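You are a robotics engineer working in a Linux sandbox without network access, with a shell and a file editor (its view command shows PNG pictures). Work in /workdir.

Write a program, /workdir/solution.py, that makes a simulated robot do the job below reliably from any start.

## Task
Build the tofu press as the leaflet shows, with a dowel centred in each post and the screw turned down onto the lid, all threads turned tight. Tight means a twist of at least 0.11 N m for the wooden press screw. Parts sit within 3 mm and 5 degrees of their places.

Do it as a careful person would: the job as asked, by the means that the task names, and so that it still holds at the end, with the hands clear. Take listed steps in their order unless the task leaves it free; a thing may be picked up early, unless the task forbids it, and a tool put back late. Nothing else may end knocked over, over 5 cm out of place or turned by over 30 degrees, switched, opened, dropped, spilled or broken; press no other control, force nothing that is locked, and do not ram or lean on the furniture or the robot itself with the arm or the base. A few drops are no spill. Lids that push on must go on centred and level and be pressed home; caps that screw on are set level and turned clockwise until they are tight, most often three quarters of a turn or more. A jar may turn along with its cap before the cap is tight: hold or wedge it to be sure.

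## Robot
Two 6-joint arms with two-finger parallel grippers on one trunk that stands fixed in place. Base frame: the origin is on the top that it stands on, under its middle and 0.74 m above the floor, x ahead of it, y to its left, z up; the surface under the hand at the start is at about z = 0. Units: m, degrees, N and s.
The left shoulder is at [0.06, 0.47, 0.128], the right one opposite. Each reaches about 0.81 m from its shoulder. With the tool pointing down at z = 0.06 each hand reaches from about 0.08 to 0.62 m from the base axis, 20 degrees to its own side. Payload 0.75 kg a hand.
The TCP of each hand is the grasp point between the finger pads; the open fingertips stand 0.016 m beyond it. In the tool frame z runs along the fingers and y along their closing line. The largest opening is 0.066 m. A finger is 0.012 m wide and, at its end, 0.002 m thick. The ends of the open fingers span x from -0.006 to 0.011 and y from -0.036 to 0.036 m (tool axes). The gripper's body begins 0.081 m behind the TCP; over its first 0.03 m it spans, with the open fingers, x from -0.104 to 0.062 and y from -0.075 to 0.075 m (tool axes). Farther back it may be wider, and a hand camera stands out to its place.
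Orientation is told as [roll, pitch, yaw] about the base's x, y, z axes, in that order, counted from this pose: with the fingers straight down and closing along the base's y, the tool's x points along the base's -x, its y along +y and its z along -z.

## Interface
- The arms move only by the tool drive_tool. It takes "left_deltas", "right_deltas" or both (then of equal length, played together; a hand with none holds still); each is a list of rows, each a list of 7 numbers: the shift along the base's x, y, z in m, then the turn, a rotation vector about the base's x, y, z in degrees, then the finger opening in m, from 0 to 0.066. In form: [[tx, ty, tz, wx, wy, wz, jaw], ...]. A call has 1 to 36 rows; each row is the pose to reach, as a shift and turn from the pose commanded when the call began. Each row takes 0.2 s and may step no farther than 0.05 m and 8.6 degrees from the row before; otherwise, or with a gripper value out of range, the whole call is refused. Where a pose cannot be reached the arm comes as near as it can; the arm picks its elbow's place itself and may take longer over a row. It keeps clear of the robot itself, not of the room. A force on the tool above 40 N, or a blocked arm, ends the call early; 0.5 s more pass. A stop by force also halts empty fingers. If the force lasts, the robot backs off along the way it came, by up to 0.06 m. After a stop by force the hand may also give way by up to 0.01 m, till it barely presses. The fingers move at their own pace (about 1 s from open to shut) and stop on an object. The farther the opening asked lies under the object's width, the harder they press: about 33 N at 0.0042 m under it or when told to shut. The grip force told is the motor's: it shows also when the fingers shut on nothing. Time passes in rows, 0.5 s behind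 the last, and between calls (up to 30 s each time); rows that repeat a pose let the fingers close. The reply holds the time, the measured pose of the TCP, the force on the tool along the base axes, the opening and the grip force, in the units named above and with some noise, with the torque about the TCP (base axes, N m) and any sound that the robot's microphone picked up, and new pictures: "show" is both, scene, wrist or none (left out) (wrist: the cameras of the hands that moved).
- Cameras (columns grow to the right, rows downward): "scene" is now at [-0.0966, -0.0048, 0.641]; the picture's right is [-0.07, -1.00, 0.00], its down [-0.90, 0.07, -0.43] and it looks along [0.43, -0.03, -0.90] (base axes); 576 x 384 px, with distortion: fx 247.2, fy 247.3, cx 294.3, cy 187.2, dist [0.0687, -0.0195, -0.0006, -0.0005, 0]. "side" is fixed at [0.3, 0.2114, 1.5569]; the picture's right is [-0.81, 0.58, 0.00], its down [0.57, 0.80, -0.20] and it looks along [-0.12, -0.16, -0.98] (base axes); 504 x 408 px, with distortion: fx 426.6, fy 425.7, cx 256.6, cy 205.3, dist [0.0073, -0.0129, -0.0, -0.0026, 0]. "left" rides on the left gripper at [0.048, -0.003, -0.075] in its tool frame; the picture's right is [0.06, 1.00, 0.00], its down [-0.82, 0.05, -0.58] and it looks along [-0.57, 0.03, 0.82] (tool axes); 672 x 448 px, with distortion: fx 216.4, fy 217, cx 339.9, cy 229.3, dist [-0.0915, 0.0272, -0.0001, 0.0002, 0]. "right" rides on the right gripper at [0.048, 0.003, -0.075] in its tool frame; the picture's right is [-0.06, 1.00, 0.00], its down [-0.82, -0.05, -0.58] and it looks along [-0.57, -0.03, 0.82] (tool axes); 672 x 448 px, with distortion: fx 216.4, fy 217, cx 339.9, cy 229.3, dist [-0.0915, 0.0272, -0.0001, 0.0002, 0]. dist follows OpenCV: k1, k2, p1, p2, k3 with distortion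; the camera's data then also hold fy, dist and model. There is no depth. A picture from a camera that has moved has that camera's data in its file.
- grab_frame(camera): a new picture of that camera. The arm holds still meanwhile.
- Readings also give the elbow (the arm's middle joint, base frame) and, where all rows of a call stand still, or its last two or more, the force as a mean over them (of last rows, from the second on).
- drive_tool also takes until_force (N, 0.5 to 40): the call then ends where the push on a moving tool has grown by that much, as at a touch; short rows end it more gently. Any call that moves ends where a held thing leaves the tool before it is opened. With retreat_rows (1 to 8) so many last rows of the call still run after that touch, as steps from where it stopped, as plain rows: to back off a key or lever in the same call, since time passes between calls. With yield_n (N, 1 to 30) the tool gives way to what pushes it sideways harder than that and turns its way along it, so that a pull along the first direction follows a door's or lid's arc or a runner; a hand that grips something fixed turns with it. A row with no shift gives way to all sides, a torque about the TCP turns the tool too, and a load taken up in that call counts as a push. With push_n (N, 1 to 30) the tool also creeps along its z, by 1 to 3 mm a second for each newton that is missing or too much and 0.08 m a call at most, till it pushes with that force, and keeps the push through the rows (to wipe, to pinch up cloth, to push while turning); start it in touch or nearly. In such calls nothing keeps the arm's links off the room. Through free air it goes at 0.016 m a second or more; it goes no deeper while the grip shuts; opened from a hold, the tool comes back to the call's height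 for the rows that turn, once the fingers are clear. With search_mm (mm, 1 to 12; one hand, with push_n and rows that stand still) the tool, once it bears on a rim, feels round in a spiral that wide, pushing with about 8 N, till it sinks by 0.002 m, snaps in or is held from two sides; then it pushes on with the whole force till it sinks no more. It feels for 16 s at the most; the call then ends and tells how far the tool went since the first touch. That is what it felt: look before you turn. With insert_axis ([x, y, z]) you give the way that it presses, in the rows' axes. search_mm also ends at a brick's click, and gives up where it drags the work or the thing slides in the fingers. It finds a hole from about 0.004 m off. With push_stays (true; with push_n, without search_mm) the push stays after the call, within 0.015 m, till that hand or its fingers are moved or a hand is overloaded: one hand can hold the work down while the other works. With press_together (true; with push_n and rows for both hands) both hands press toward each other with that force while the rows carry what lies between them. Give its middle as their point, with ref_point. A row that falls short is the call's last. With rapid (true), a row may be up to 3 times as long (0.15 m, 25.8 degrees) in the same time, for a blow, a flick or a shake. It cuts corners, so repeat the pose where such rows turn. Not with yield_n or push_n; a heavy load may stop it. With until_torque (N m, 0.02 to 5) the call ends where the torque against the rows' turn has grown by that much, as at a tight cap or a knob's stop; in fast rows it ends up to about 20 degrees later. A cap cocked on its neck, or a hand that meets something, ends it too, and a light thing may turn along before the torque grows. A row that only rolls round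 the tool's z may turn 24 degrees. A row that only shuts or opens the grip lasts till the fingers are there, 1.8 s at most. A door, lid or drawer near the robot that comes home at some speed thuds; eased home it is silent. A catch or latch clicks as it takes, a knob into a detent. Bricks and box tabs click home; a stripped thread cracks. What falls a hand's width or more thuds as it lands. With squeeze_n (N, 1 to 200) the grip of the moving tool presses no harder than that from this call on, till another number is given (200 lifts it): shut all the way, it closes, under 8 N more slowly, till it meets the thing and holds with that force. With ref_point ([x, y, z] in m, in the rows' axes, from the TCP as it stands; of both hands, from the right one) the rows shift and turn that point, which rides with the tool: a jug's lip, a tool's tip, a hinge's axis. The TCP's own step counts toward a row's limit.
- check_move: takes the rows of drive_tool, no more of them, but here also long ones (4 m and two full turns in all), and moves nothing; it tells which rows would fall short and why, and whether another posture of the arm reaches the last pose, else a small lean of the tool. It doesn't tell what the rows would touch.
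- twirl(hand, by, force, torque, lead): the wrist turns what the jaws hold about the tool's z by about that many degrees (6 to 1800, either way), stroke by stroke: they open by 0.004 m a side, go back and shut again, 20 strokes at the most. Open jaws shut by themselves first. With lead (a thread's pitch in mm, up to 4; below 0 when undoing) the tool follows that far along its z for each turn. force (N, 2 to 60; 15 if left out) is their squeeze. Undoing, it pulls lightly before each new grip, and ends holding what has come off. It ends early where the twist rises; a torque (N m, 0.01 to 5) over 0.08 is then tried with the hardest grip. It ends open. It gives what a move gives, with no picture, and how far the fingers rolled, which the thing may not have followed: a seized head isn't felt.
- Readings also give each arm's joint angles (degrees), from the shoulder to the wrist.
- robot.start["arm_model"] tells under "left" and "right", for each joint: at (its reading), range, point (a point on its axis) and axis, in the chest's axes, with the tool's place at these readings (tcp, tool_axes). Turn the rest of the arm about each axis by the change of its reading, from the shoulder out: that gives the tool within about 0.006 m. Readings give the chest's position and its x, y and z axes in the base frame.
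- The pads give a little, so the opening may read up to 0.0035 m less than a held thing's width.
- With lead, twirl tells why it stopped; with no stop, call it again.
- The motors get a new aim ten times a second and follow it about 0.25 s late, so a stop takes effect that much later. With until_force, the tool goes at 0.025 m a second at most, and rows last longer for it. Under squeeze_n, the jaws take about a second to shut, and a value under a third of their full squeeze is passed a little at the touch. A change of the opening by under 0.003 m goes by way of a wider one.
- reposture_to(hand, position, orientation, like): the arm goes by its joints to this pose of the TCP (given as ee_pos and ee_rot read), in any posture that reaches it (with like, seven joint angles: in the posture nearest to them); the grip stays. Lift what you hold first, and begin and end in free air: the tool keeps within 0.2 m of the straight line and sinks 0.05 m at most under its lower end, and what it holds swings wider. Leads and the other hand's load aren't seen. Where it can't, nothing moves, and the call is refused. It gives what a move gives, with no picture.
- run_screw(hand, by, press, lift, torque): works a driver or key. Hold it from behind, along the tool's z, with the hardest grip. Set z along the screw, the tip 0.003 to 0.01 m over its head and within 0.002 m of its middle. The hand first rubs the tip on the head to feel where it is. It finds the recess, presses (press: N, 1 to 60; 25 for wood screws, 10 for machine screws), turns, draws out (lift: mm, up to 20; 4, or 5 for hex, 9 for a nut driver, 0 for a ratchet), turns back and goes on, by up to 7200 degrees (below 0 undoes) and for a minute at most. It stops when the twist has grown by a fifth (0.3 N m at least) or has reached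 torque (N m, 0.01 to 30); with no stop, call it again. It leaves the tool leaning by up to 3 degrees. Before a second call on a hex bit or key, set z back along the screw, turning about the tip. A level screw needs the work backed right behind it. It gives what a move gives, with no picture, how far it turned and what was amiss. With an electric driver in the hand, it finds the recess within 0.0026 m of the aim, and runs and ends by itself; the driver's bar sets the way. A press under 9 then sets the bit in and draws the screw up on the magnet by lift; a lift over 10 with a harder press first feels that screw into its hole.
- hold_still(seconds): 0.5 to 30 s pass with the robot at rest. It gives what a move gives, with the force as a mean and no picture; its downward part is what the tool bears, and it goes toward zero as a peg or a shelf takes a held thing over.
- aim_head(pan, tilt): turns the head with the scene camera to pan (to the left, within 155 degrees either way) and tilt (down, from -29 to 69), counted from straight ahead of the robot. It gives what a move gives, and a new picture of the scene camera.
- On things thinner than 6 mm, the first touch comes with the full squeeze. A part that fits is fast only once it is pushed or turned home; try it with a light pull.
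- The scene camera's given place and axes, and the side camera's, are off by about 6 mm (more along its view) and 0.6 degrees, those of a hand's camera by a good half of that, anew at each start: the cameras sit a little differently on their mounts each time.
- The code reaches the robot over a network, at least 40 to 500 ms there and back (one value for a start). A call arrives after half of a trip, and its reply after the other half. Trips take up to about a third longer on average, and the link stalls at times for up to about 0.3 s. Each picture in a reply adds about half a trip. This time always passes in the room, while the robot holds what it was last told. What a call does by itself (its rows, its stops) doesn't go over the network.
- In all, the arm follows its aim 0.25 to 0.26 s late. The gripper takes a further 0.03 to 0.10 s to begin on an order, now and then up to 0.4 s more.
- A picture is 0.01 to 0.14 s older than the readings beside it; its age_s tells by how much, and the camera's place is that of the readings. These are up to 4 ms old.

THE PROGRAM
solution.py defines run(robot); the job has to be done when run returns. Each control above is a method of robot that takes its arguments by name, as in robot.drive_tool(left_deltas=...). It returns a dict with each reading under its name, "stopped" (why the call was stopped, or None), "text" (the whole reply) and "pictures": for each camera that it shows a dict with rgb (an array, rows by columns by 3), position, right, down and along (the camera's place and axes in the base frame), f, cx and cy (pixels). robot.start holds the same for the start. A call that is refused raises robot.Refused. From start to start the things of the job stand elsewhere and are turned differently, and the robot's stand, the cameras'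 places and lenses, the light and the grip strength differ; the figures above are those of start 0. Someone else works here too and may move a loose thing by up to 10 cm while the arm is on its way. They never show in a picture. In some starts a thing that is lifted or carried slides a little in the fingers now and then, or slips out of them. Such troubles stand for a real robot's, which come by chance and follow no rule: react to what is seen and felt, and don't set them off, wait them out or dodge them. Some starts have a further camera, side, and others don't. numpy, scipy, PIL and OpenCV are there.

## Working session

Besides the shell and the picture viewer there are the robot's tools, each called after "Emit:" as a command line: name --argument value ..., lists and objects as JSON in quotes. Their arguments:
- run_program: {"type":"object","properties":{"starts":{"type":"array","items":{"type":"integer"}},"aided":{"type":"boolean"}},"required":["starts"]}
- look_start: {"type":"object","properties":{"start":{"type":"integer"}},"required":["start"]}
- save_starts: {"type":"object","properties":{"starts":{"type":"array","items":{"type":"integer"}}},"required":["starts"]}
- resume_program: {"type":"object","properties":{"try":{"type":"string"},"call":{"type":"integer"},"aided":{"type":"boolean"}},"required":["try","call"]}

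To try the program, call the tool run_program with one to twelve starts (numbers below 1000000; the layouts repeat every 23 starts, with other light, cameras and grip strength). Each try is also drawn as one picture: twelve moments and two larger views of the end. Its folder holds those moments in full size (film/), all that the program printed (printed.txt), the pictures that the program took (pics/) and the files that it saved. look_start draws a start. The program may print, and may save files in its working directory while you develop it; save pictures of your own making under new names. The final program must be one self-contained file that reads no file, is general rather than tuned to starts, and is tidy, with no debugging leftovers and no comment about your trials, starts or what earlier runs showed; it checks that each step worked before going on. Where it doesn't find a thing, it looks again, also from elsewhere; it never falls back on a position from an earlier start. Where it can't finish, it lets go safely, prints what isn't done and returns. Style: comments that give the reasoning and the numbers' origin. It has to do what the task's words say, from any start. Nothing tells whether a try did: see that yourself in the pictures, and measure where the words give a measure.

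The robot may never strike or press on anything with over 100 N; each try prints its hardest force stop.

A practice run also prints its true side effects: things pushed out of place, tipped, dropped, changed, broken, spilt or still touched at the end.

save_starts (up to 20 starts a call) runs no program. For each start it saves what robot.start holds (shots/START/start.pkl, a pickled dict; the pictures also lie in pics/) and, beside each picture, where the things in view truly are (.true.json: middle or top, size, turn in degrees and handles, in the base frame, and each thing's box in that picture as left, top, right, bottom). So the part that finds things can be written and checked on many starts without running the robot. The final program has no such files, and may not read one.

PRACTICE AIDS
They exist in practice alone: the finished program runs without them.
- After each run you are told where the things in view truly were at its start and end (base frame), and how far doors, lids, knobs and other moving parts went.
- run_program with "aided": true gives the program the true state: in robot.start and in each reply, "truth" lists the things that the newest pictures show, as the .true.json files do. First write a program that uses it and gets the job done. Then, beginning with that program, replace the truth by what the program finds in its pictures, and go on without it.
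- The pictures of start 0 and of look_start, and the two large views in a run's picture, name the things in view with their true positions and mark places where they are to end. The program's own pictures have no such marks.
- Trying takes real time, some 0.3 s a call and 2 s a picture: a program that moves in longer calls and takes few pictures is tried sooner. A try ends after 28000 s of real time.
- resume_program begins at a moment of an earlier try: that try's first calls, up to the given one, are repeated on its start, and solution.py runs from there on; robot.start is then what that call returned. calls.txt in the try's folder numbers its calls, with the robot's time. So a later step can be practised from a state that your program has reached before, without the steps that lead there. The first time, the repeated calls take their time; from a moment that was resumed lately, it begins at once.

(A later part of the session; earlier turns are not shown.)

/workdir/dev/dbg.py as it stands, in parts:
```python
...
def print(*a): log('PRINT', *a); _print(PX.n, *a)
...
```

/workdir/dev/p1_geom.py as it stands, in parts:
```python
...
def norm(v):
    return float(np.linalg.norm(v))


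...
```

Emit:
run_program --starts '[131,132,133,135,136,137,138,139,140,141]'

```text
start 131: the program ran to its end; ended at 1513 s after 778 calls; force stops 0; side effects: none; picture: runs/034_start131/film.png
truly, at the start (base frame, m): tofu press base middle [0.288, 0.029, 0.02], turned -64.0 degrees; long mould side middle [0.417, 0.469, 0.04], turned -87.0 degrees; short mould side middle [0.292, 0.471, 0.038], turned -87.0 degrees; press post middle [0.543, -0.372, 0.082], turned -66.0 degrees; beam dowel middle [0.34, -0.229, 0.024], turned -90.0 degrees; long mould side middle [0.357, 0.465, 0.04], turned -87.0 degrees; short mould side middle [0.232, 0.468, 0.038], turned -87.0 degrees; press post middle [0.367, -0.436, 0.092], turned -130.0 degrees; beam dowel middle [0.34, -0.299, 0.024], turned -90.0 degrees; mould lid middle [0.268, 0.333, 0.048], turned 176.0 degrees; press beam middle [0.195, -0.338, 0.021], turned -82.0 degrees; wooden press screw middle [0.385, -0.516, 0.039], turned -138.0 degrees; blue draining board middle [0.325, 0.408, 0.011], turned -87.0 degrees; tofu press leaflet middle [0.618, 0.032, 0.133], turned -89.0 degrees; blue draining board middle [0.355, -0.33, 0.018], turned -90.0 degrees
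truly, at the end (base frame, m): tofu press base middle [0.259, -0.006, 0.02], turned 1.0 degrees; long mould side middle [0.259, 0.04, 0.065], turned 1.0 degrees; short mould side middle [0.199, -0.006, 0.068], turned -89.0 degrees; press post middle [0.147, -0.007, 0.088], turned 1.0 degrees; beam dowel middle [0.147, -0.008, 0.146], turned -179.0 degrees; long mould side middle [0.26, -0.051, 0.065], turned 1.0 degrees; short mould side middle [0.32, -0.005, 0.068], turned 91.0 degrees; press post middle [0.371, -0.003, 0.088], turned 2.0 degrees; beam dowel middle [0.371, -0.004, 0.146], turned -179.0 degrees; mould lid middle [0.258, -0.006, 0.078], turned -179.0 degrees; press beam middle [0.259, -0.005, 0.135], turned 1.0 degrees; wooden press screw middle [0.259, -0.005, 0.155], turned -58.0 degrees; blue draining board middle [0.325, 0.408, 0.011], turned -87.0 degrees; blue draining board middle [0.355, -0.328, 0.018], turned -90.0 degrees
trouble: the press isn't where it was
The press is built and its screw is tight.

start 132: the program ran to its end; ended at 1529 s after 825 calls; force stops 0; side effects: none; picture: runs/034_start132/film.png
truly, at the start (base frame, m): tofu press base middle [0.218, 0.069, 0.02], turned 147.0 degrees; long mould side middle [0.4, 0.486, 0.04], turned -90.0 degrees; short mould side middle [0.275, 0.496, 0.038], turned -90.0 degrees; press post middle [0.377, -0.341, 0.092], turned -81.0 degrees; beam dowel middle [0.283, -0.171, 0.024], turned -85.0 degrees; long mould side middle [0.34, 0.486, 0.04], turned -90.0 degrees; short mould side middle [0.215, 0.496, 0.038], turned -90.0 degrees; press post middle [0.316, -0.333, 0.092], turned -84.0 degrees; beam dowel middle [0.289, -0.241, 0.024], turned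 -85.0 degrees; mould lid middle [0.203, 0.314, 0.048], turned -140.0 degrees; press beam middle [0.118, -0.246, 0.021], turned 71.0 degrees; wooden press screw middle [0.463, -0.287, 0.039], turned 110.0 degrees; tofu press leaflet middle [0.567, 0.058, 0.133], turned -91.0 degrees; blue draining board middle [0.305, 0.431, 0.011], turned -90.0 degrees; blue draining board middle [0.306, -0.27, 0.018], turned -85.0 degrees
truly, at the end (base frame, m): tofu press base middle [0.241, -0.001, 0.02], turned 169.0 degrees; long mould side middle [0.233, -0.045, 0.065], turned -11.0 degrees; short mould side middle [0.183, 0.009, 0.068], turned -101.0 degrees; press post middle [0.132, 0.021, 0.088], turned -11.0 degrees; beam dowel middle [0.351, -0.023, 0.146], turned 169.0 degrees; long mould side middle [0.25, 0.043, 0.065], turned -11.0 degrees; short mould side middle [0.3, -0.012, 0.068], turned -101.0 degrees; press post middle [0.351, -0.023, 0.088], turned 168.0 degrees; beam dowel middle [0.132, 0.02, 0.146], turned -12.0 degrees; mould lid middle [0.243, -0.002, 0.078], turned 169.0 degrees; press beam middle [0.242, -0.001, 0.135], turned 169.0 degrees; wooden press screw middle [0.242, -0.001, 0.155], turned 178.0 degrees; blue draining board middle [0.305, 0.431, 0.011], turned -90.0 degrees; blue draining board middle [0.306, -0.269, 0.018], turned -85.0 degrees
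the base is let go early: the pictures of the press don't agree
trouble: the left hand stopped: stopped in row 5 (left hand): the held thing left the tool; the commanded pose is now the measured one
The press is built and its screw is tight.

start 133: the program ran to its end; ended at 1535 s after 783 calls; force stops 0; side effects: none; picture: runs/034_start133/film.png
truly, at the start (base frame, m): tofu press base middle [0.305, 0.043, 0.02], turned -82.0 degrees; long mould side middle [0.413, 0.451, 0.04], turned -89.0 degrees; short mould side middle [0.287, 0.458, 0.038], turned -89.0 degrees; press post middle [0.335, -0.474, 0.092], turned 59.0 degrees; beam dowel middle [0.357, -0.229, 0.024], turned -92.0 degrees; long mould side middle [0.353, 0.45, 0.04], turned -89.0 degrees; short mould side middle [0.227, 0.457, 0.038], turned -89.0 degrees; press post middle [0.443, -0.309, 0.092], turned 151.0 degrees; beam dowel middle [0.355, -0.299, 0.024], turned -92.0 degrees; mould lid middle [0.158, 0.307, 0.043], turned -94.0 degrees; press beam middle [0.18, -0.345, 0.022], turned -11.0 degrees; wooden press screw middle [0.243, -0.135, 0.039], turned -6.0 degrees; blue draining board middle [0.319, 0.394, 0.011], turned -89.0 degrees; tofu press leaflet middle [0.599, 0.112, 0.133], turned -94.0 degrees; blue draining board middle [0.369, -0.33, 0.018], turned -92.0 degrees
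truly, at the end (base frame, m): tofu press base middle [0.256, -0.011, 0.02], turned 0.0 degrees; long mould side middle [0.257, 0.034, 0.065], turned -1.0 degrees; short mould side middle [0.196, -0.011, 0.068], turned -90.0 degrees; press post middle [0.367, -0.011, 0.088], turned 180.0 degrees; beam dowel middle [0.368, -0.012, 0.146], turned 0.0 degrees; long mould side middle [0.256, -0.057, 0.065], turned 0.0 degrees; short mould side middle [0.317, -0.012, 0.068], turned 90.0 degrees; press post middle [0.144, -0.01, 0.088], turned -180.0 degrees; beam dowel middle [0.143, -0.009, 0.146], turned 0.0 degrees; mould lid middle [0.256, -0.01, 0.078], turned -1.0 degrees; press beam middle [0.255, -0.01, 0.135], turned 179.0 degrees; wooden press screw middle [0.255, -0.01, 0.155], turned 74.0 degrees; blue draining board middle [0.319, 0.394, 0.011], turned -89.0 degrees; blue draining board middle [0.369, -0.33, 0.018], turned -92.0 degrees
The press is built and its screw is tight.

start 135: the program ran to its end; ended at 1272 s after 767 calls; force stops 0; side effects: none; picture: runs/034_start135/film.png
truly, at the start (base frame, m): tofu press base middle [0.4, -0.005, 0.02], turned -77.0 degrees; long mould side middle [0.456, 0.398, 0.04], turned -93.0 degrees; short mould side middle [0.331, 0.414, 0.038], turned -93.0 degrees; press post middle [0.437, -0.472, 0.092], turned -36.0 degrees; beam dowel middle [0.43, -0.287, 0.024], turned -100.0 degrees; long mould side middle [0.396, 0.4, 0.04], turned -93.0 degrees; short mould side middle [0.271, 0.417, 0.038], turned -93.0 degrees; press post middle [0.439, -0.399, 0.092], turned -75.0 degrees; beam dowel middle [0.418, -0.356, 0.024], turned -100.0 degrees; mould lid middle [0.293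, 0.233, 0.048], turned -156.0 degrees; press beam middle [0.281, -0.313, 0.025], turned 96.0 degrees; wooden press screw middle [0.234, -0.076, 0.039], turned -175.0 degrees; blue draining board middle [0.358, 0.347, 0.011], turned -93.0 degrees; tofu press leaflet middle [0.63, 0.037, 0.133], turned -91.0 degrees; blue draining board middle [0.428, -0.389, 0.018], turned -100.0 degrees
truly, at the end (base frame, m): tofu press base middle [0.249, -0.006, 0.02], turned 1.0 degrees; long mould side middle [0.251, -0.051, 0.065], turned 1.0 degrees; short mould side middle [0.31, -0.005, 0.068], turned -89.0 degrees; press post middle [0.362, -0.004, 0.088], turned 1.0 degrees; beam dowel middle [0.138, -0.009, 0.146], turned -179.0 degrees; long mould side middle [0.249, 0.039, 0.065], turned 1.0 degrees; short mould side middle [0.19, -0.007, 0.068], turned -89.0 degrees; press post middle [0.138, -0.008, 0.088], turned 1.0 degrees; beam dowel middle [0.362, -0.006, 0.146], turned 1.0 degrees; mould lid middle [0.248, -0.006, 0.078], turned -179.0 degrees; press beam middle [0.25, -0.006, 0.135], turned 1.0 degrees; wooden press screw middle [0.25, -0.006, 0.155], turned 1.0 degrees; blue draining board middle [0.357, 0.347, 0.011], turned -93.0 degrees; blue draining board middle [0.428, -0.389, 0.018], turned -100.0 degrees
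The press is built and its screw is tight.

start 136: the program ran to its end; ended at 1487 s after 722 calls; force stops 0; side effects: none; picture: runs/034_start136/film.png
truly, at the start (base frame, m): tofu press base middle [0.216, -0.038, 0.02], turned 180.0 degrees; long mould side middle [0.458, 0.43, 0.04], turned -97.0 degrees; short mould side middle [0.335, 0.454, 0.038], turned -97.0 degrees; press post middle [0.373, -0.357, 0.092], turned 38.0 degrees; beam dowel middle [0.35, -0.242, 0.024], turned -87.0 degrees; long mould side middle [0.398, 0.437, 0.04], turned -97.0 degrees; short mould side middle [0.275, 0.461, 0.038], turned -97.0 degrees; press post middle [0.169, -0.277, 0.082], turned 50.0 degrees; beam dowel middle [0.354, -0.312, 0.024], turned -87.0 degrees; mould lid middle [0.309, 0.277, 0.048], turned -52.0 degrees; press beam middle [0.27, -0.347, 0.033], turned -87.0 degrees; wooden press screw middle [0.397, -0.435, 0.049], turned -143.0 degrees; blue draining board middle [0.357, 0.386, 0.011], turned -97.0 degrees; tofu press leaflet middle [0.625, 0.015, 0.133], turned -90.0 degrees; blue draining board middle [0.37, -0.342, 0.018], turned -87.0 degrees
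truly, at the end (base frame, m): tofu press base middle [0.256, -0.005, 0.02], turned 179.0 degrees; long mould side middle [0.256, 0.04, 0.065], turned 180.0 degrees; short mould side middle [0.316, -0.006, 0.068], turned -91.0 degrees; press post middle [0.144, -0.004, 0.088], turned 0.0 degrees; beam dowel middle [0.143, -0.004, 0.146], turned -180.0 degrees; long mould side middle [0.255, -0.051, 0.065], turned -1.0 degrees; short mould side middle [0.196, -0.005, 0.068], turned 90.0 degrees; press post middle [0.367, -0.006, 0.088], turned -1.0 degrees; beam dowel middle [0.367, -0.006, 0.146], turned 179.0 degrees; mould lid middle [0.255, -0.005, 0.078], turned 180.0 degrees; press beam middle [0.256, -0.005, 0.135], turned -1.0 degrees; wooden press screw middle [0.256, -0.005, 0.155], turned -53.0 degrees; blue draining board middle [0.357, 0.386, 0.011], turned -97.0 degrees; blue draining board middle [0.37, -0.342, 0.018], turned -87.0 degrees
The press is built and its screw is tight.

start 137: the program ran to its end; ended at 1460 s after 849 calls; force stops 0; side effects: none; picture: runs/034_start137/film.png
truly, at the start (base frame, m): tofu press base middle [0.302, 0.083, 0.02], turned -84.0 degrees; long mould side middle [0.411, 0.469, 0.04], turned -90.0 degrees; short mould side middle [0.286, 0.479, 0.038], turned -90.0 degrees; press post middle [0.346, -0.5, 0.013], turned 169.0 degrees; beam dowel middle [0.223, -0.149, 0.024], turned -79.0 degrees; long mould side middle [0.351, 0.469, 0.04], turned -90.0 degrees; short mould side middle [0.226, 0.479, 0.038], turned -90.0 degrees; press post middle [0.249, -0.299, 0.092], turned 89.0 degrees; beam dowel middle [0.236, -0.218, 0.024], turned -79.0 degrees; mould lid middle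 [0.169, 0.297, 0.045], turned 87.0 degrees; press beam middle [0.073, -0.196, 0.015], turned 94.0 degrees; wooden press screw middle [0.342, -0.188, 0.049], turned 112.0 degrees; blue draining board middle [0.257, -0.246, 0.018], turned -79.0 degrees; blue draining board middle [0.316, 0.414, 0.011], turned -90.0 degrees
truly, at the end (base frame, m): tofu press base middle [0.243, 0.008, 0.02], turned -177.0 degrees; long mould side middle [0.246, -0.037, 0.065], turned 3.0 degrees; short mould side middle [0.183, 0.006, 0.068], turned 93.0 degrees; press post middle [0.132, 0.003, 0.088], turned -177.0 degrees; beam dowel middle [0.355, 0.015, 0.146], turned 3.0 degrees; long mould side middle [0.241, 0.054, 0.065], turned -177.0 degrees; short mould side middle [0.304, 0.012, 0.068], turned 93.0 degrees; press post middle [0.355, 0.014, 0.088], turned -177.0 degrees; beam dowel middle [0.132, 0.003, 0.146], turned 3.0 degrees; mould lid middle [0.244, 0.007, 0.078], turned -177.0 degrees; press beam middle [0.244, 0.008, 0.135], turned -177.0 degrees; wooden press screw middle [0.244, 0.008, 0.155], turned 9.0 degrees; blue draining board middle [0.316, 0.414, 0.011], turned -90.0 degrees; blue draining board middle [0.257, -0.246, 0.018], turned -79.0 degrees
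The press is built and its screw is tight.

start 138: the program ran to its end; ended at 1164 s after 665 calls; force stops 0; side effects: none; picture: runs/034_start138/film.png
truly, at the start (base frame, m): tofu press base middle [0.371, -0.027, 0.02], turned 7.0 degrees; long mould side middle [0.417, 0.371, 0.04], turned -114.0 degrees; short mould side middle [0.307, 0.43, 0.038], turned -114.0 degrees; press post middle [0.26, -0.521, 0.082], turned 94.0 degrees; beam dowel middle [0.36, -0.212, 0.024], turned -92.0 degrees; long mould side middle [0.362, 0.395, 0.04], turned -114.0 degrees; short mould side middle [0.252, 0.454, 0.038], turned -114.0 degrees; press post middle [0.126, -0.216, 0.082], turned 21.0 degrees; beam dowel middle [0.358, -0.282, 0.024], turned -92.0 degrees; mould lid middle [0.288, 0.226, 0.048], turned -116.0 degrees; press beam middle [0.271, -0.309, 0.033], turned -92.0 degrees; wooden press screw middle [0.439, -0.29, 0.049], turned 91.0 degrees; blue draining board middle [0.308, 0.359, 0.011], turned -114.0 degrees; tofu press leaflet middle [0.631, 0.112, 0.133], turned -90.0 degrees; blue draining board middle [0.371, -0.313, 0.018], turned -92.0 degrees
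truly, at the end (base frame, m): tofu press base middle [0.255, -0.003, 0.02], turned 0.0 degrees; long mould side middle [0.255, 0.042, 0.065], turned -180.0 degrees; short mould side middle [0.315, -0.003, 0.068], turned -90.0 degrees; press post middle [0.143, -0.002, 0.088], turned -179.0 degrees; beam dowel middle [0.143, -0.002, 0.146], turned 0.0 degrees; long mould side middle [0.255, -0.048, 0.065], turned 0.0 degrees; short mould side middle [0.195, -0.004, 0.068], turned 90.0 degrees; press post middle [0.367, -0.003, 0.088], turned 0.0 degrees; beam dowel middle [0.367, -0.004, 0.146], turned 0.0 degrees; mould lid middle [0.255, -0.003, 0.078], turned -180.0 degrees; press beam middle [0.256, -0.003, 0.135], turned 0.0 degrees; wooden press screw middle [0.256, -0.003, 0.155], turned 121.0 degrees; blue draining board middle [0.308, 0.359, 0.011], turned -114.0 degrees; blue draining board middle [0.371, -0.314, 0.018], turned -92.0 degrees
The press is built and its screw is tight.

start 139: the program ran to its end; ended at 1392 s after 833 calls; force stops 0; side effects: none; picture: runs/034_start139/film.png
truly, at the start (base frame, m): tofu press base middle [0.359, 0.014, 0.02], turned 119.0 degrees; long mould side middle [0.475, 0.433, 0.04], turned -89.0 degrees; short mould side middle [0.35, 0.442, 0.038], turned -89.0 degrees; press post middle [0.293, -0.412, 0.092], turned -38.0 degrees; beam dowel middle [0.338, -0.24, 0.024], turned -97.0 degrees; long mould side middle [0.415, 0.432, 0.04], turned -89.0 degrees; short mould side middle [0.29, 0.441, 0.038], turned -89.0 degrees; press post middle [0.552, -0.248, 0.082], turned -127.0 degrees; beam dowel middle [0.329, -0.309, 0.024], turned -97.0 degrees; mould lid middle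 [0.166, 0.327, 0.038], turned 50.0 degrees; press beam middle [0.218, -0.379, 0.033], turned -92.0 degrees; wooden press screw middle [0.54, -0.411, 0.039], turned 32.0 degrees; tofu press leaflet middle [0.625, 0.015, 0.133], turned -90.0 degrees; blue draining board middle [0.381, 0.377, 0.011], turned -89.0 degrees; blue draining board middle [0.34, -0.342, 0.018], turned -97.0 degrees
truly, at the end (base frame, m): tofu press base middle [0.259, -0.003, 0.02], turned -177.0 degrees; long mould side middle [0.257, 0.041, 0.065], turned 3.0 degrees; short mould side middle [0.199, -0.006, 0.068], turned -87.0 degrees; press post middle [0.372, 0.001, 0.088], turned 3.0 degrees; beam dowel middle [0.147, -0.009, 0.146], turned -177.0 degrees; long mould side middle [0.261, -0.049, 0.065], turned 3.0 degrees; short mould side middle [0.319, 0.0, 0.068], turned -87.0 degrees; press post middle [0.147, -0.009, 0.088], turned 3.0 degrees; beam dowel middle [0.372, 0.001, 0.146], turned 2.0 degrees; mould lid middle [0.259, -0.003, 0.078], turned -178.0 degrees; press beam middle [0.26, -0.003, 0.135], turned 2.0 degrees; wooden press screw middle [0.26, -0.003, 0.155], turned 67.0 degrees; blue draining board middle [0.38, 0.377, 0.011], turned -89.0 degrees; blue draining board middle [0.341, -0.341, 0.018], turned -97.0 degrees
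The press is built and its screw is tight.

start 140: the program ran to its end; ended at 1353 s after 789 calls; force stops 0; side effects: none; picture: runs/034_start140/film.png
truly, at the start (base frame, m): tofu press base middle [0.389, 0.017, 0.02], turned 79.0 degrees; long mould side middle [0.412, 0.477, 0.04], turned -79.0 degrees; short mould side middle [0.288, 0.464, 0.038], turned -79.0 degrees; press post middle [0.115, -0.255, 0.082], turned -155.0 degrees; beam dowel middle [0.354, -0.209, 0.024], turned -88.0 degrees; long mould side middle [0.353, 0.466, 0.04], turned -79.0 degrees; short mould side middle [0.229, 0.453, 0.038], turned -79.0 degrees; press post middle [0.324, -0.532, 0.082], turned -121.0 degrees; beam dowel middle [0.356, -0.279, 0.024], turned -88.0 degrees; mould lid middle [0.098, 0.148, 0.038], turned -15.0 degrees; press beam middle [0.193, -0.072, 0.021], turned 104.0 degrees; wooden press screw middle [0.396, -0.339, 0.049], turned -170.0 degrees; blue draining board middle [0.329, 0.406, 0.011], turned -79.0 degrees; tofu press leaflet middle [0.625, -0.017, 0.133], turned -89.0 degrees; blue draining board middle [0.372, -0.309, 0.018], turned -88.0 degrees
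truly, at the end (base frame, m): tofu press base middle [0.253, -0.008, 0.02], turned 0.0 degrees; long mould side middle [0.252, 0.037, 0.065], turned -180.0 degrees; short mould side middle [0.192, -0.007, 0.068], turned -90.0 degrees; press post middle [0.364, -0.007, 0.088], turned -180.0 degrees; beam dowel middle [0.141, -0.008, 0.146], turned 1.0 degrees; long mould side middle [0.252, -0.053, 0.065], turned -180.0 degrees; short mould side middle [0.313, -0.007, 0.068], turned 90.0 degrees; press post middle [0.141, -0.008, 0.088], turned 1.0 degrees; beam dowel middle [0.364, -0.006, 0.146], turned 0.0 degrees; mould lid middle [0.253, -0.008, 0.078], turned -179.0 degrees; press beam middle [0.253, -0.007, 0.135], turned 0.0 degrees; wooden press screw middle [0.253, -0.007, 0.155], turned 6.0 degrees; blue draining board middle [0.329, 0.406, 0.011], turned -79.0 degrees; blue draining board middle [0.372, -0.309, 0.018], turned -88.0 degrees
trouble: the beam isn't where it was
The press is built and its screw is tight.

start 141: the program ran to its end; ended at 1260 s after 778 calls; force stops 0; side effects: none; picture: runs/034_start141/film.png
truly, at the start (base frame, m): tofu press base middle [0.199, -0.027, 0.02], turned 5.0 degrees; long mould side middle [0.45, 0.437, 0.04], turned -90.0 degrees; short mould side middle [0.325, 0.448, 0.038], turned -90.0 degrees; press post middle [0.337, -0.421, 0.092], turned 104.0 degrees; beam dowel middle [0.354, -0.249, 0.024], turned -89.0 degrees; long mould side middle [0.39, 0.437, 0.04], turned -90.0 degrees; short mould side middle [0.265, 0.448, 0.038], turned -90.0 degrees; press post middle [0.349, -0.363, 0.092], turned 12.0 degrees; beam dowel middle [0.355, -0.319, 0.024], turned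 -89.0 degrees; mould lid middle [0.21, 0.218, 0.044], turned -44.0 degrees; press beam middle [0.271, -0.351, 0.033], turned -89.0 degrees; wooden press screw middle [0.162, -0.348, 0.039], turned 177.0 degrees; blue draining board middle [0.355, 0.383, 0.011], turned -90.0 degrees; tofu press leaflet middle [0.629, 0.049, 0.133], turned -91.0 degrees; blue draining board middle [0.371, -0.349, 0.018], turned -89.0 degrees
truly, at the end (base frame, m): tofu press base middle [0.243, -0.011, 0.02], turned -2.0 degrees; long mould side middle [0.245, 0.034, 0.065], turned 178.0 degrees; short mould side middle [0.184, -0.008, 0.068], turned 88.0 degrees; press post middle [0.132, -0.007, 0.088], turned 178.0 degrees; beam dowel middle [0.355, -0.015, 0.146], turned -1.0 degrees; long mould side middle [0.242, -0.055, 0.065], turned 178.0 degrees; short mould side middle [0.303, -0.012, 0.068], turned -92.0 degrees; press post middle [0.355, -0.015, 0.088], turned 178.0 degrees; beam dowel middle [0.132, -0.007, 0.146], turned -3.0 degrees; mould lid middle [0.243, -0.011, 0.078], turned 178.0 degrees; press beam middle [0.244, -0.011, 0.135], turned 178.0 degrees; wooden press screw middle [0.244, -0.011, 0.155], turned -51.0 degrees; blue draining board middle [0.355, 0.383, 0.011], turned -90.0 degrees; blue draining board middle [0.371, -0.349, 0.018], turned -89.0 degrees
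The press is built and its screw is tight.
```

```bash
cd /workdir; ls runs/034_start132 | head -20; cat tmp/h11.py; sed -n 1,5p runs/034_start132/calls.txt | cut -c1-250; grep -n -i "left the tool\|thud\|sound" runs/034_start*/calls.txt | cut -c1-250 | head
```

```text
calls.txt
film
film.png
pics
printed.txt
solution.py
# final true offsets of all parts (aided runs): worst position errors in the base frame
exec(open('/workdir/tmp/st.py').read())
want={'long':[(0,45,45),(0,-45,45)],'short':[(60,0,47.5),(-60,0,47.5)],'lid':[(0,0,57.5)],'post':[(112,0,68),(-112,0,68)],'press beam':[(0,0,115)],'dowel':[(112,0,126),(-112,0,126)],'screw':[(0,0,135)]}
for pre in sys.argv[1:]:
  for d in sorted(glob.glob(f'/workdir/runs/{pre}_*')):
    R=loadall(d+'/replies.pkl'); last={}
    for n,name,kw,o in R[-60:]:
        tr=o.get('truth') or []; b=[t for t in tr if 'base' in t['name']]
        if not b: continue
        B=pose(b[0]['centre'],b[0]['yaw']*DEG*Z)
        if B[0,0]<0: B=B@pose(rot=Z*math.pi)
        for t in tr:
            for k,W in want.items():
                if k in t['name']:
                    P=apply(inv(B),t['centre'])*1e3; i=int(np.argmin([norm(P-w) for w in W])); last[k[-5:],i]=P-W[i]
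    print(d[-12:],' '.join(f'{k}{i}:({v[0]:.1f},{v[1]:.1f})' for (k,i),v in sorted(last.items()) if norm(v)>1.6))
1 1.2 s reposture_to
2 2.1 s reposture_to
3 3.8 s drive_tool
4 8.0 s drive_tool
5 12.3 s drive_tool
```

View /workdir/runs/034_start132/film.png

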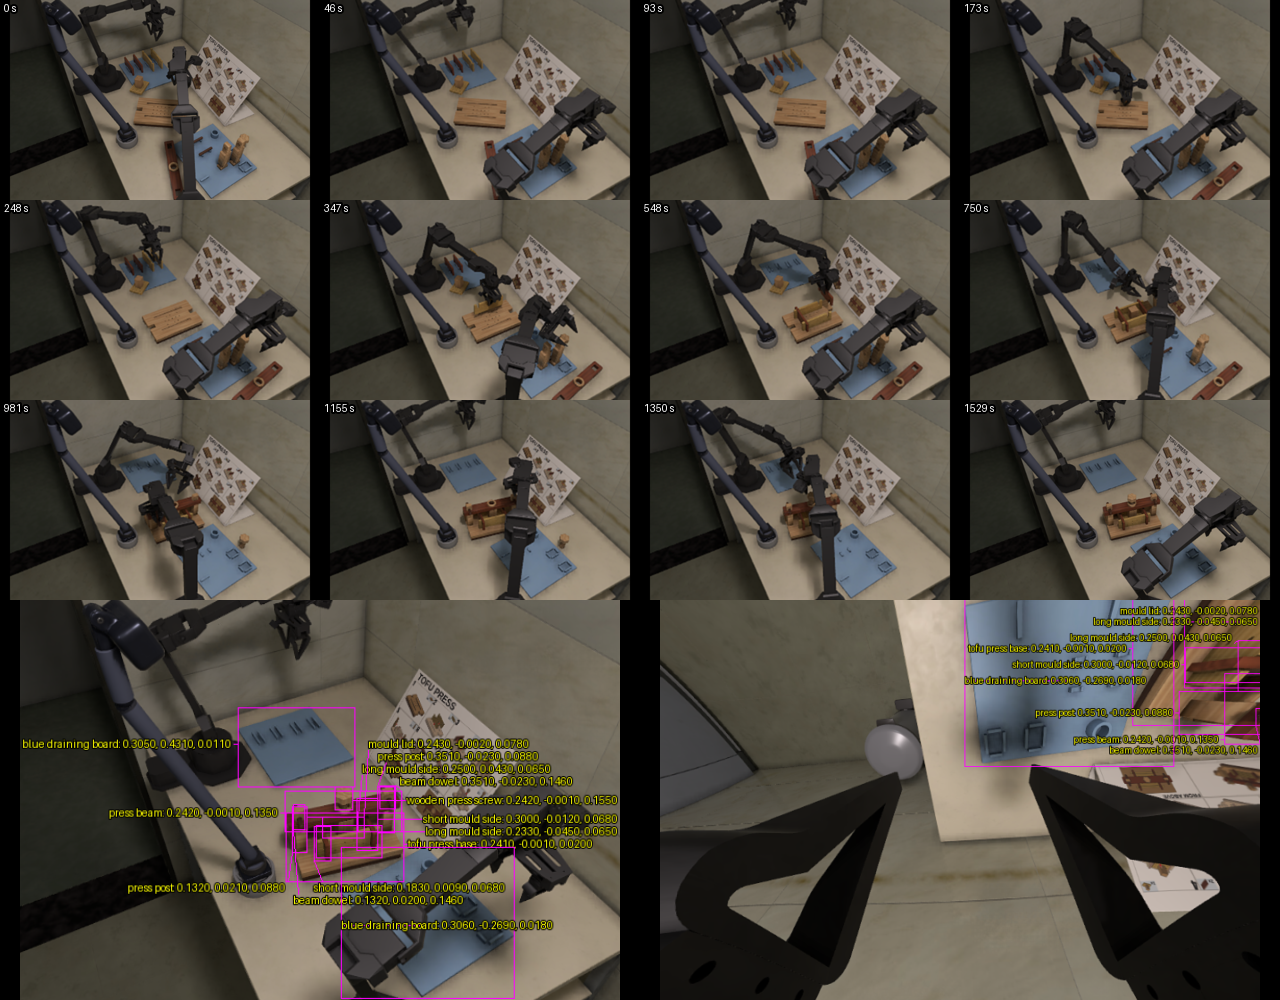

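```bash
cd /workdir/tmp; ls ../runs/034_start132/film | head -20 | tr '\n' ' '; cat > judge.py <<'E'
# rows: start then x y z yaw for base, long, short, post, dowel, long, short, post, dowel, lid, beam, screw
import sys, numpy as np
N='base long short post dowel long short post dowel lid beam screw'.split()
W={'long':([(0,45),(0,-45)],65,0),'short':([(60,0),(-60,0)],67.7,90),'lid':([(0,0)],77.7,0),'post':([(112,0),(-112,0)],88,0),'beam':([(0,0)],135,0),'dowel':([(112,0),(-112,0)],146,0),'screw':([(0,0)],155,None)}
for line in open(sys.argv[1]):
    v=line.split()
    if not v: continue
    A=np.array(v[1:],float).reshape(12,4); b=A[0]; a=np.radians(b[3]); R=np.array([[np.cos(a),np.sin(a)],[-np.sin(a),np.cos(a)]])
    out=[];ang=[];P={}
    for n,r in zip(N[1:],A[1:]):
        p=R@(r[:2]-b[:2]); w,z,y=W[n]; d=min((p-q for q in np.array(w)),key=np.linalg.norm); out.append((round(float(np.hypot(np.linalg.norm(d),r[2]-z)),1),n)); P[n,p[0]>0]=p
        if y is not None: ang.append(abs((r[3]-b[3]-y+90)%180-90))
    print(v[0],'worst',sorted(out)[::-1][:3],'angle',max(ang),'dowel-post',[round(float((P['dowel',k]-P['post',k])[1]),1) for k in (True,False)])
E
cat > e034.txt <<'E'
131 259 -6 20 1 259 40 65 1 199 -6 68 -89 147 -7 88 1 147 -8 146 -179 260 -51 65 1 320 -5 68 91 371 -3 88 2 371 -4 146 -179 258 -6 78 -179 259 -5 135 1 259 -5 155 -58
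132 241 -1 20 169 233 -45 65 -11 183 9 68 -101 132 21 88 -11 351 -23 146 169 250 43 65 -11 300 -12 68 -101 351 -23 88 168 132 20 146 -12 243 -2 78 169 242 -1 135 169 242 -1 155 178
133 256 -11 20 0 257 34 65 -1 196 -11 68 -90 367 -11 88 180 368 -12 146 0 256 -57 65 0 317 -12 68 90 144 -10 88 -180 143 -9 146 0 256 -10 78 -1 255 -10 135 179 255 -10 155 74
135 249 -6 20 1 251 -51 65 1 310 -5 68 -89 362 -4 88 1 138 -9 146 -179 249 39 65 1 190 -7 68 -89 138 -8 88 1 362 -6 146 1 248 -6 78 -179 250 -6 135 1 250 -6 155 1
136 256 -5 20 179 256 40 65 180 316 -6 68 -91 144 -4 88 0 143 -4 146 -180 255 -51 65 -1 196 -5 68 90 367 -6 88 -1 367 -6 146 179 255 -5 78 180 256 -5 135 -1 256 -5 155 -53
137 243 8 20 -177 246 -37 65 3 183 6 68 93 132 3 88 -177 355 15 146 3 241 54 65 -177 304 12 68 93 355 14 88 -177 132 3 146 3 244 7 78 -177 244 8 135 -177 244 8 155 9
138 255 -3 20 0 255 42 65 -180 315 -3 68 -90 143 -2 88 -179 143 -2 146 0 255 -48 65 0 195 -4 68 90 367 -3 88 0 367 -4 146 0 255 -3 78 -180 256 -3 135 0 256 -3 155 121
139 259 -3 20 -177 257 41 65 3 199 -6 68 -87 372 1 88 3 147 -9 146 -177 261 -49 65 3 319 0 68 -87 147 -9 88 3 372 1 146 2 259 -3 78 -178 260 -3 135 2 260 -3 155 67
140 253 -8 20 0 252 37 65 -180 192 -7 68 -90 364 -7 88 -180 141 -8 146 1 252 -53 65 -180 313 -7 68 90 141 -8 88 1 364 -6 146 0 253 -8 78 -179 253 -7 135 0 253 -7 155 6
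141 243 -11 20 -2 245 34 65 178 184 -8 68 88 132 -7 88 178 355 -15 146 -1 242 -55 65 178 303 -12 68 -92 355 -15 88 178 132 -7 146 -3 243 -11 78 178 244 -11 135 178 244 -11 155 -51
E
python3 judge.py e034.txt; grep -n "def overdo" -A22 ../dev/dbg.py; grep -n "def screw_truth" -A8 ../dev/dbg.py; grep -h "slow\|twists\|fast" ../runs/033_start125/log.txt | tail -32 | cut -c1-140
```

```text
00_0s.png 01_46s.png 02_93s.png 03_173s.png 04_248s.png 05_347s.png 06_548s.png 07_750s.png 08_981s.png 09_1155s.png 10_1350s.png 11_1529s.png 131 worst [(1.3, 'long'), (1.1, 'short'), (1.1, 'short')] angle 1.0 dowel-post [-1.0, -1.0]
132 worst [(2.3, 'lid'), (1.7, 'short'), (1.1, 'post')] angle 1.0 dowel-post [1.0, 0.0]
133 worst [(2.2, 'dowel'), (1.4, 'short'), (1.4, 'screw')] angle 1.0 dowel-post [-1.0, 1.0]
135 worst [(2.2, 'dowel'), (1.4, 'dowel'), (1.2, 'long')] angle 0.0 dowel-post [-2.0, -1.0]
136 worst [(1.4, 'post'), (1.4, 'dowel'), (1.4, 'dowel')] angle 1.0 dowel-post [0.0, 0.0]
137 worst [(1.4, 'short'), (1.4, 'lid'), (1.2, 'short')] angle 0.0 dowel-post [0.0, -1.0]
138 worst [(1.0, 'short'), (1.0, 'screw'), (1.0, 'post')] angle 1.0 dowel-post [-1.0, 0.0]
139 worst [(2.2, 'post'), (2.2, 'dowel'), (1.1, 'long')] angle 1.0 dowel-post [0.0, 0.0]
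140 worst [(2.2, 'dowel'), (1.4, 'short'), (1.4, 'post')] angle 1.0 dowel-post [1.0, 0.0]
141 worst [(1.4, 'short'), (1.1, 'short'), (1.1, 'long')] angle 1.0 dowel-post [0.0, 0.0]
80:def overdo(job, arm, idle):
81-    if PX.start['left_ee_pos'][0] not in OVERDO: return
82-    for k in range(30):
83-        arm.wind(2 * DEG, 2 * DEG, PITCH); log('   over', round(arm.command[5] / DEG, 1), round(arm.q[5] / DEG, 1), round(arm.twist - idle, 3), screw_truth(arm))
84-        if arm.aim[5] > 166 * DEG: break
85-AFTER = lambda job: None
86-def run(robot):
87-    global PX
88-    PX = Proxy(robot); t0 = time.process_time()
89-    try:
90-        if RESUME and robot.start['time_s'] > 1:
91-            PX.n = int(os.path.basename(RESUME)[:-4]); job, tag, args = restore(RESUME)
92-            if tag == 'carried': job.fit(*args)
93-        else: job = Builder(PX)
94-        job.build(); AFTER(job)
95-    except Exception:
96-        print(traceback.format_exc()[-900:])
97-    log('END cpu', round(time.process_time() - t0))
98-    _print(*open('log.txt').read().splitlines()[-1:], sep='\n')
74:def screw_truth(arm):
75-    if not PX.start.get('truth'): return ''
76-    if arm.twist > 0.11: arm.look()
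77-    else: return ''
78-    return [(t['centre'], t['yaw']) for t in PX.last['truth'] if t['name'] in ('wooden press screw', 'tofu press base', 'press beam')]
79-OVERDO = ()
80-def overdo(job, arm, idle):
81-    if PX.start['left_ee_pos'][0] not in OVERDO: return
82-    for k in range(30):
640 1140s    slow -54.1 -54.5 -0.013 189.5 
641 1142s    slow -46.1 -46.6 -0.014 189.2 
642 1143s    slow -38.1 -38.8 0.008 189.7 
643 1144s    slow -30.1 -30.4 0.004 189.7 
644 1146s    slow -22.1 -22.4 -0.027 189.8 
645 1147s    slow -14.1 -14.4 -0.031 189.4 
646 1149s    slow -6.1 -6.5 0.024 189.4 
647 1150s    slow 1.9 1.4 0.019 188.8 
649 1152s    slow 9.9 9.4 0.076 189.0 [([0.257, -0.009, 0.02], -3.0), ([0.258, -0.01, 0.136], 177.0), ([0.258, -0.01, 0.158], -15.0)]
650 1153s    slow 11.9 11.5 0.027 189.0 
651 1154s    slow 19.9 19.2 -0.011 189.0 
652 1156s    slow 27.9 27.2 -0.041 188.5 
653 1157s    slow 35.9 35.3 0.036 188.5 
654 1159s    slow 43.9 43.5 0.021 187.8 
655 1160s    slow 51.9 51.6 -0.01 187.7 
656 1162s    slow 59.9 59.4 0.019 187.9 
657 1163s    slow 67.9 67.5 -0.015 188.2 
658 1165s    slow 75.9 75.6 0.009 187.4 
659 1166s    slow 83.9 83.4 0.024 186.9 
660 1168s    slow 91.9 91.5 0.013 187.0 
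661 1169s    slow 99.9 99.3 0.03 187.2 
663 1170s    slow 107.9 106.7 0.093 187.1 [([0.257, -0.009, 0.02], -3.0), ([0.258, -0.009, 0.136], 176.0), ([0.258, -0.009, 0.156], -112.0)]
665 1171s    slow 109.9 108.7 0.102 187.7 [([0.257, -0.009, 0.02], -3.0), ([0.258, -0.01, 0.137], 176.0), ([0.258, -0.01, 0.157], -114.0)]
667 1172s    slow 111.9 110.5 0.113 187.6 [([0.257, -0.009, 0.02], -3.0), ([0.258, -0.009, 0.137], 176.0), ([0.258, -0.009, 0.157], -116.0)]
669 1174s    slow 113.9 112.4 0.156 187.5 [([0.257, -0.009, 0.02], -3.0), ([0.258, -0.009, 0.137], 176.0), ([0.258, -0.009, 0.157], -118.0)]
671 1175s    slow 115.9 114.2 0.214 187.9 [([0.257, -0.009, 0.02], -3.0), ([0.258, -0.01, 0.137], 176.0), ([0.258, -0.01, 0.157], -120.0)]
674 1179s    twists [0.263, 0.223, 0.17, 0.178]
676 1180s    slow 117.9 116.3 0.173 187.1 [([0.257, -0.009, 0.02], -3.0), ([0.258, -0.009, 0.137], 176.0), ([0.258, -0.009, 0.157], -122.0)]
678 1181s    slow 119.9 118.2 0.194 186.4 [([0.257, -0.009, 0.02], -3.0), ([0.258, -0.009, 0.136], 176.0), ([0.258, -0.009, 0.156], -124.0)]
681 1184s    twists [0.243, 0.229, 0.236, 0.195]
683 1185s    slow 121.9 120.1 0.205 186.2 [([0.257, -0.009, 0.02], -3.0), ([0.258, -0.009, 0.136], 176.0), ([0.258, -0.009, 0.155], -126.0)]
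686 1189s    twists [0.255, 0.226, 0.239, 0.22]
```

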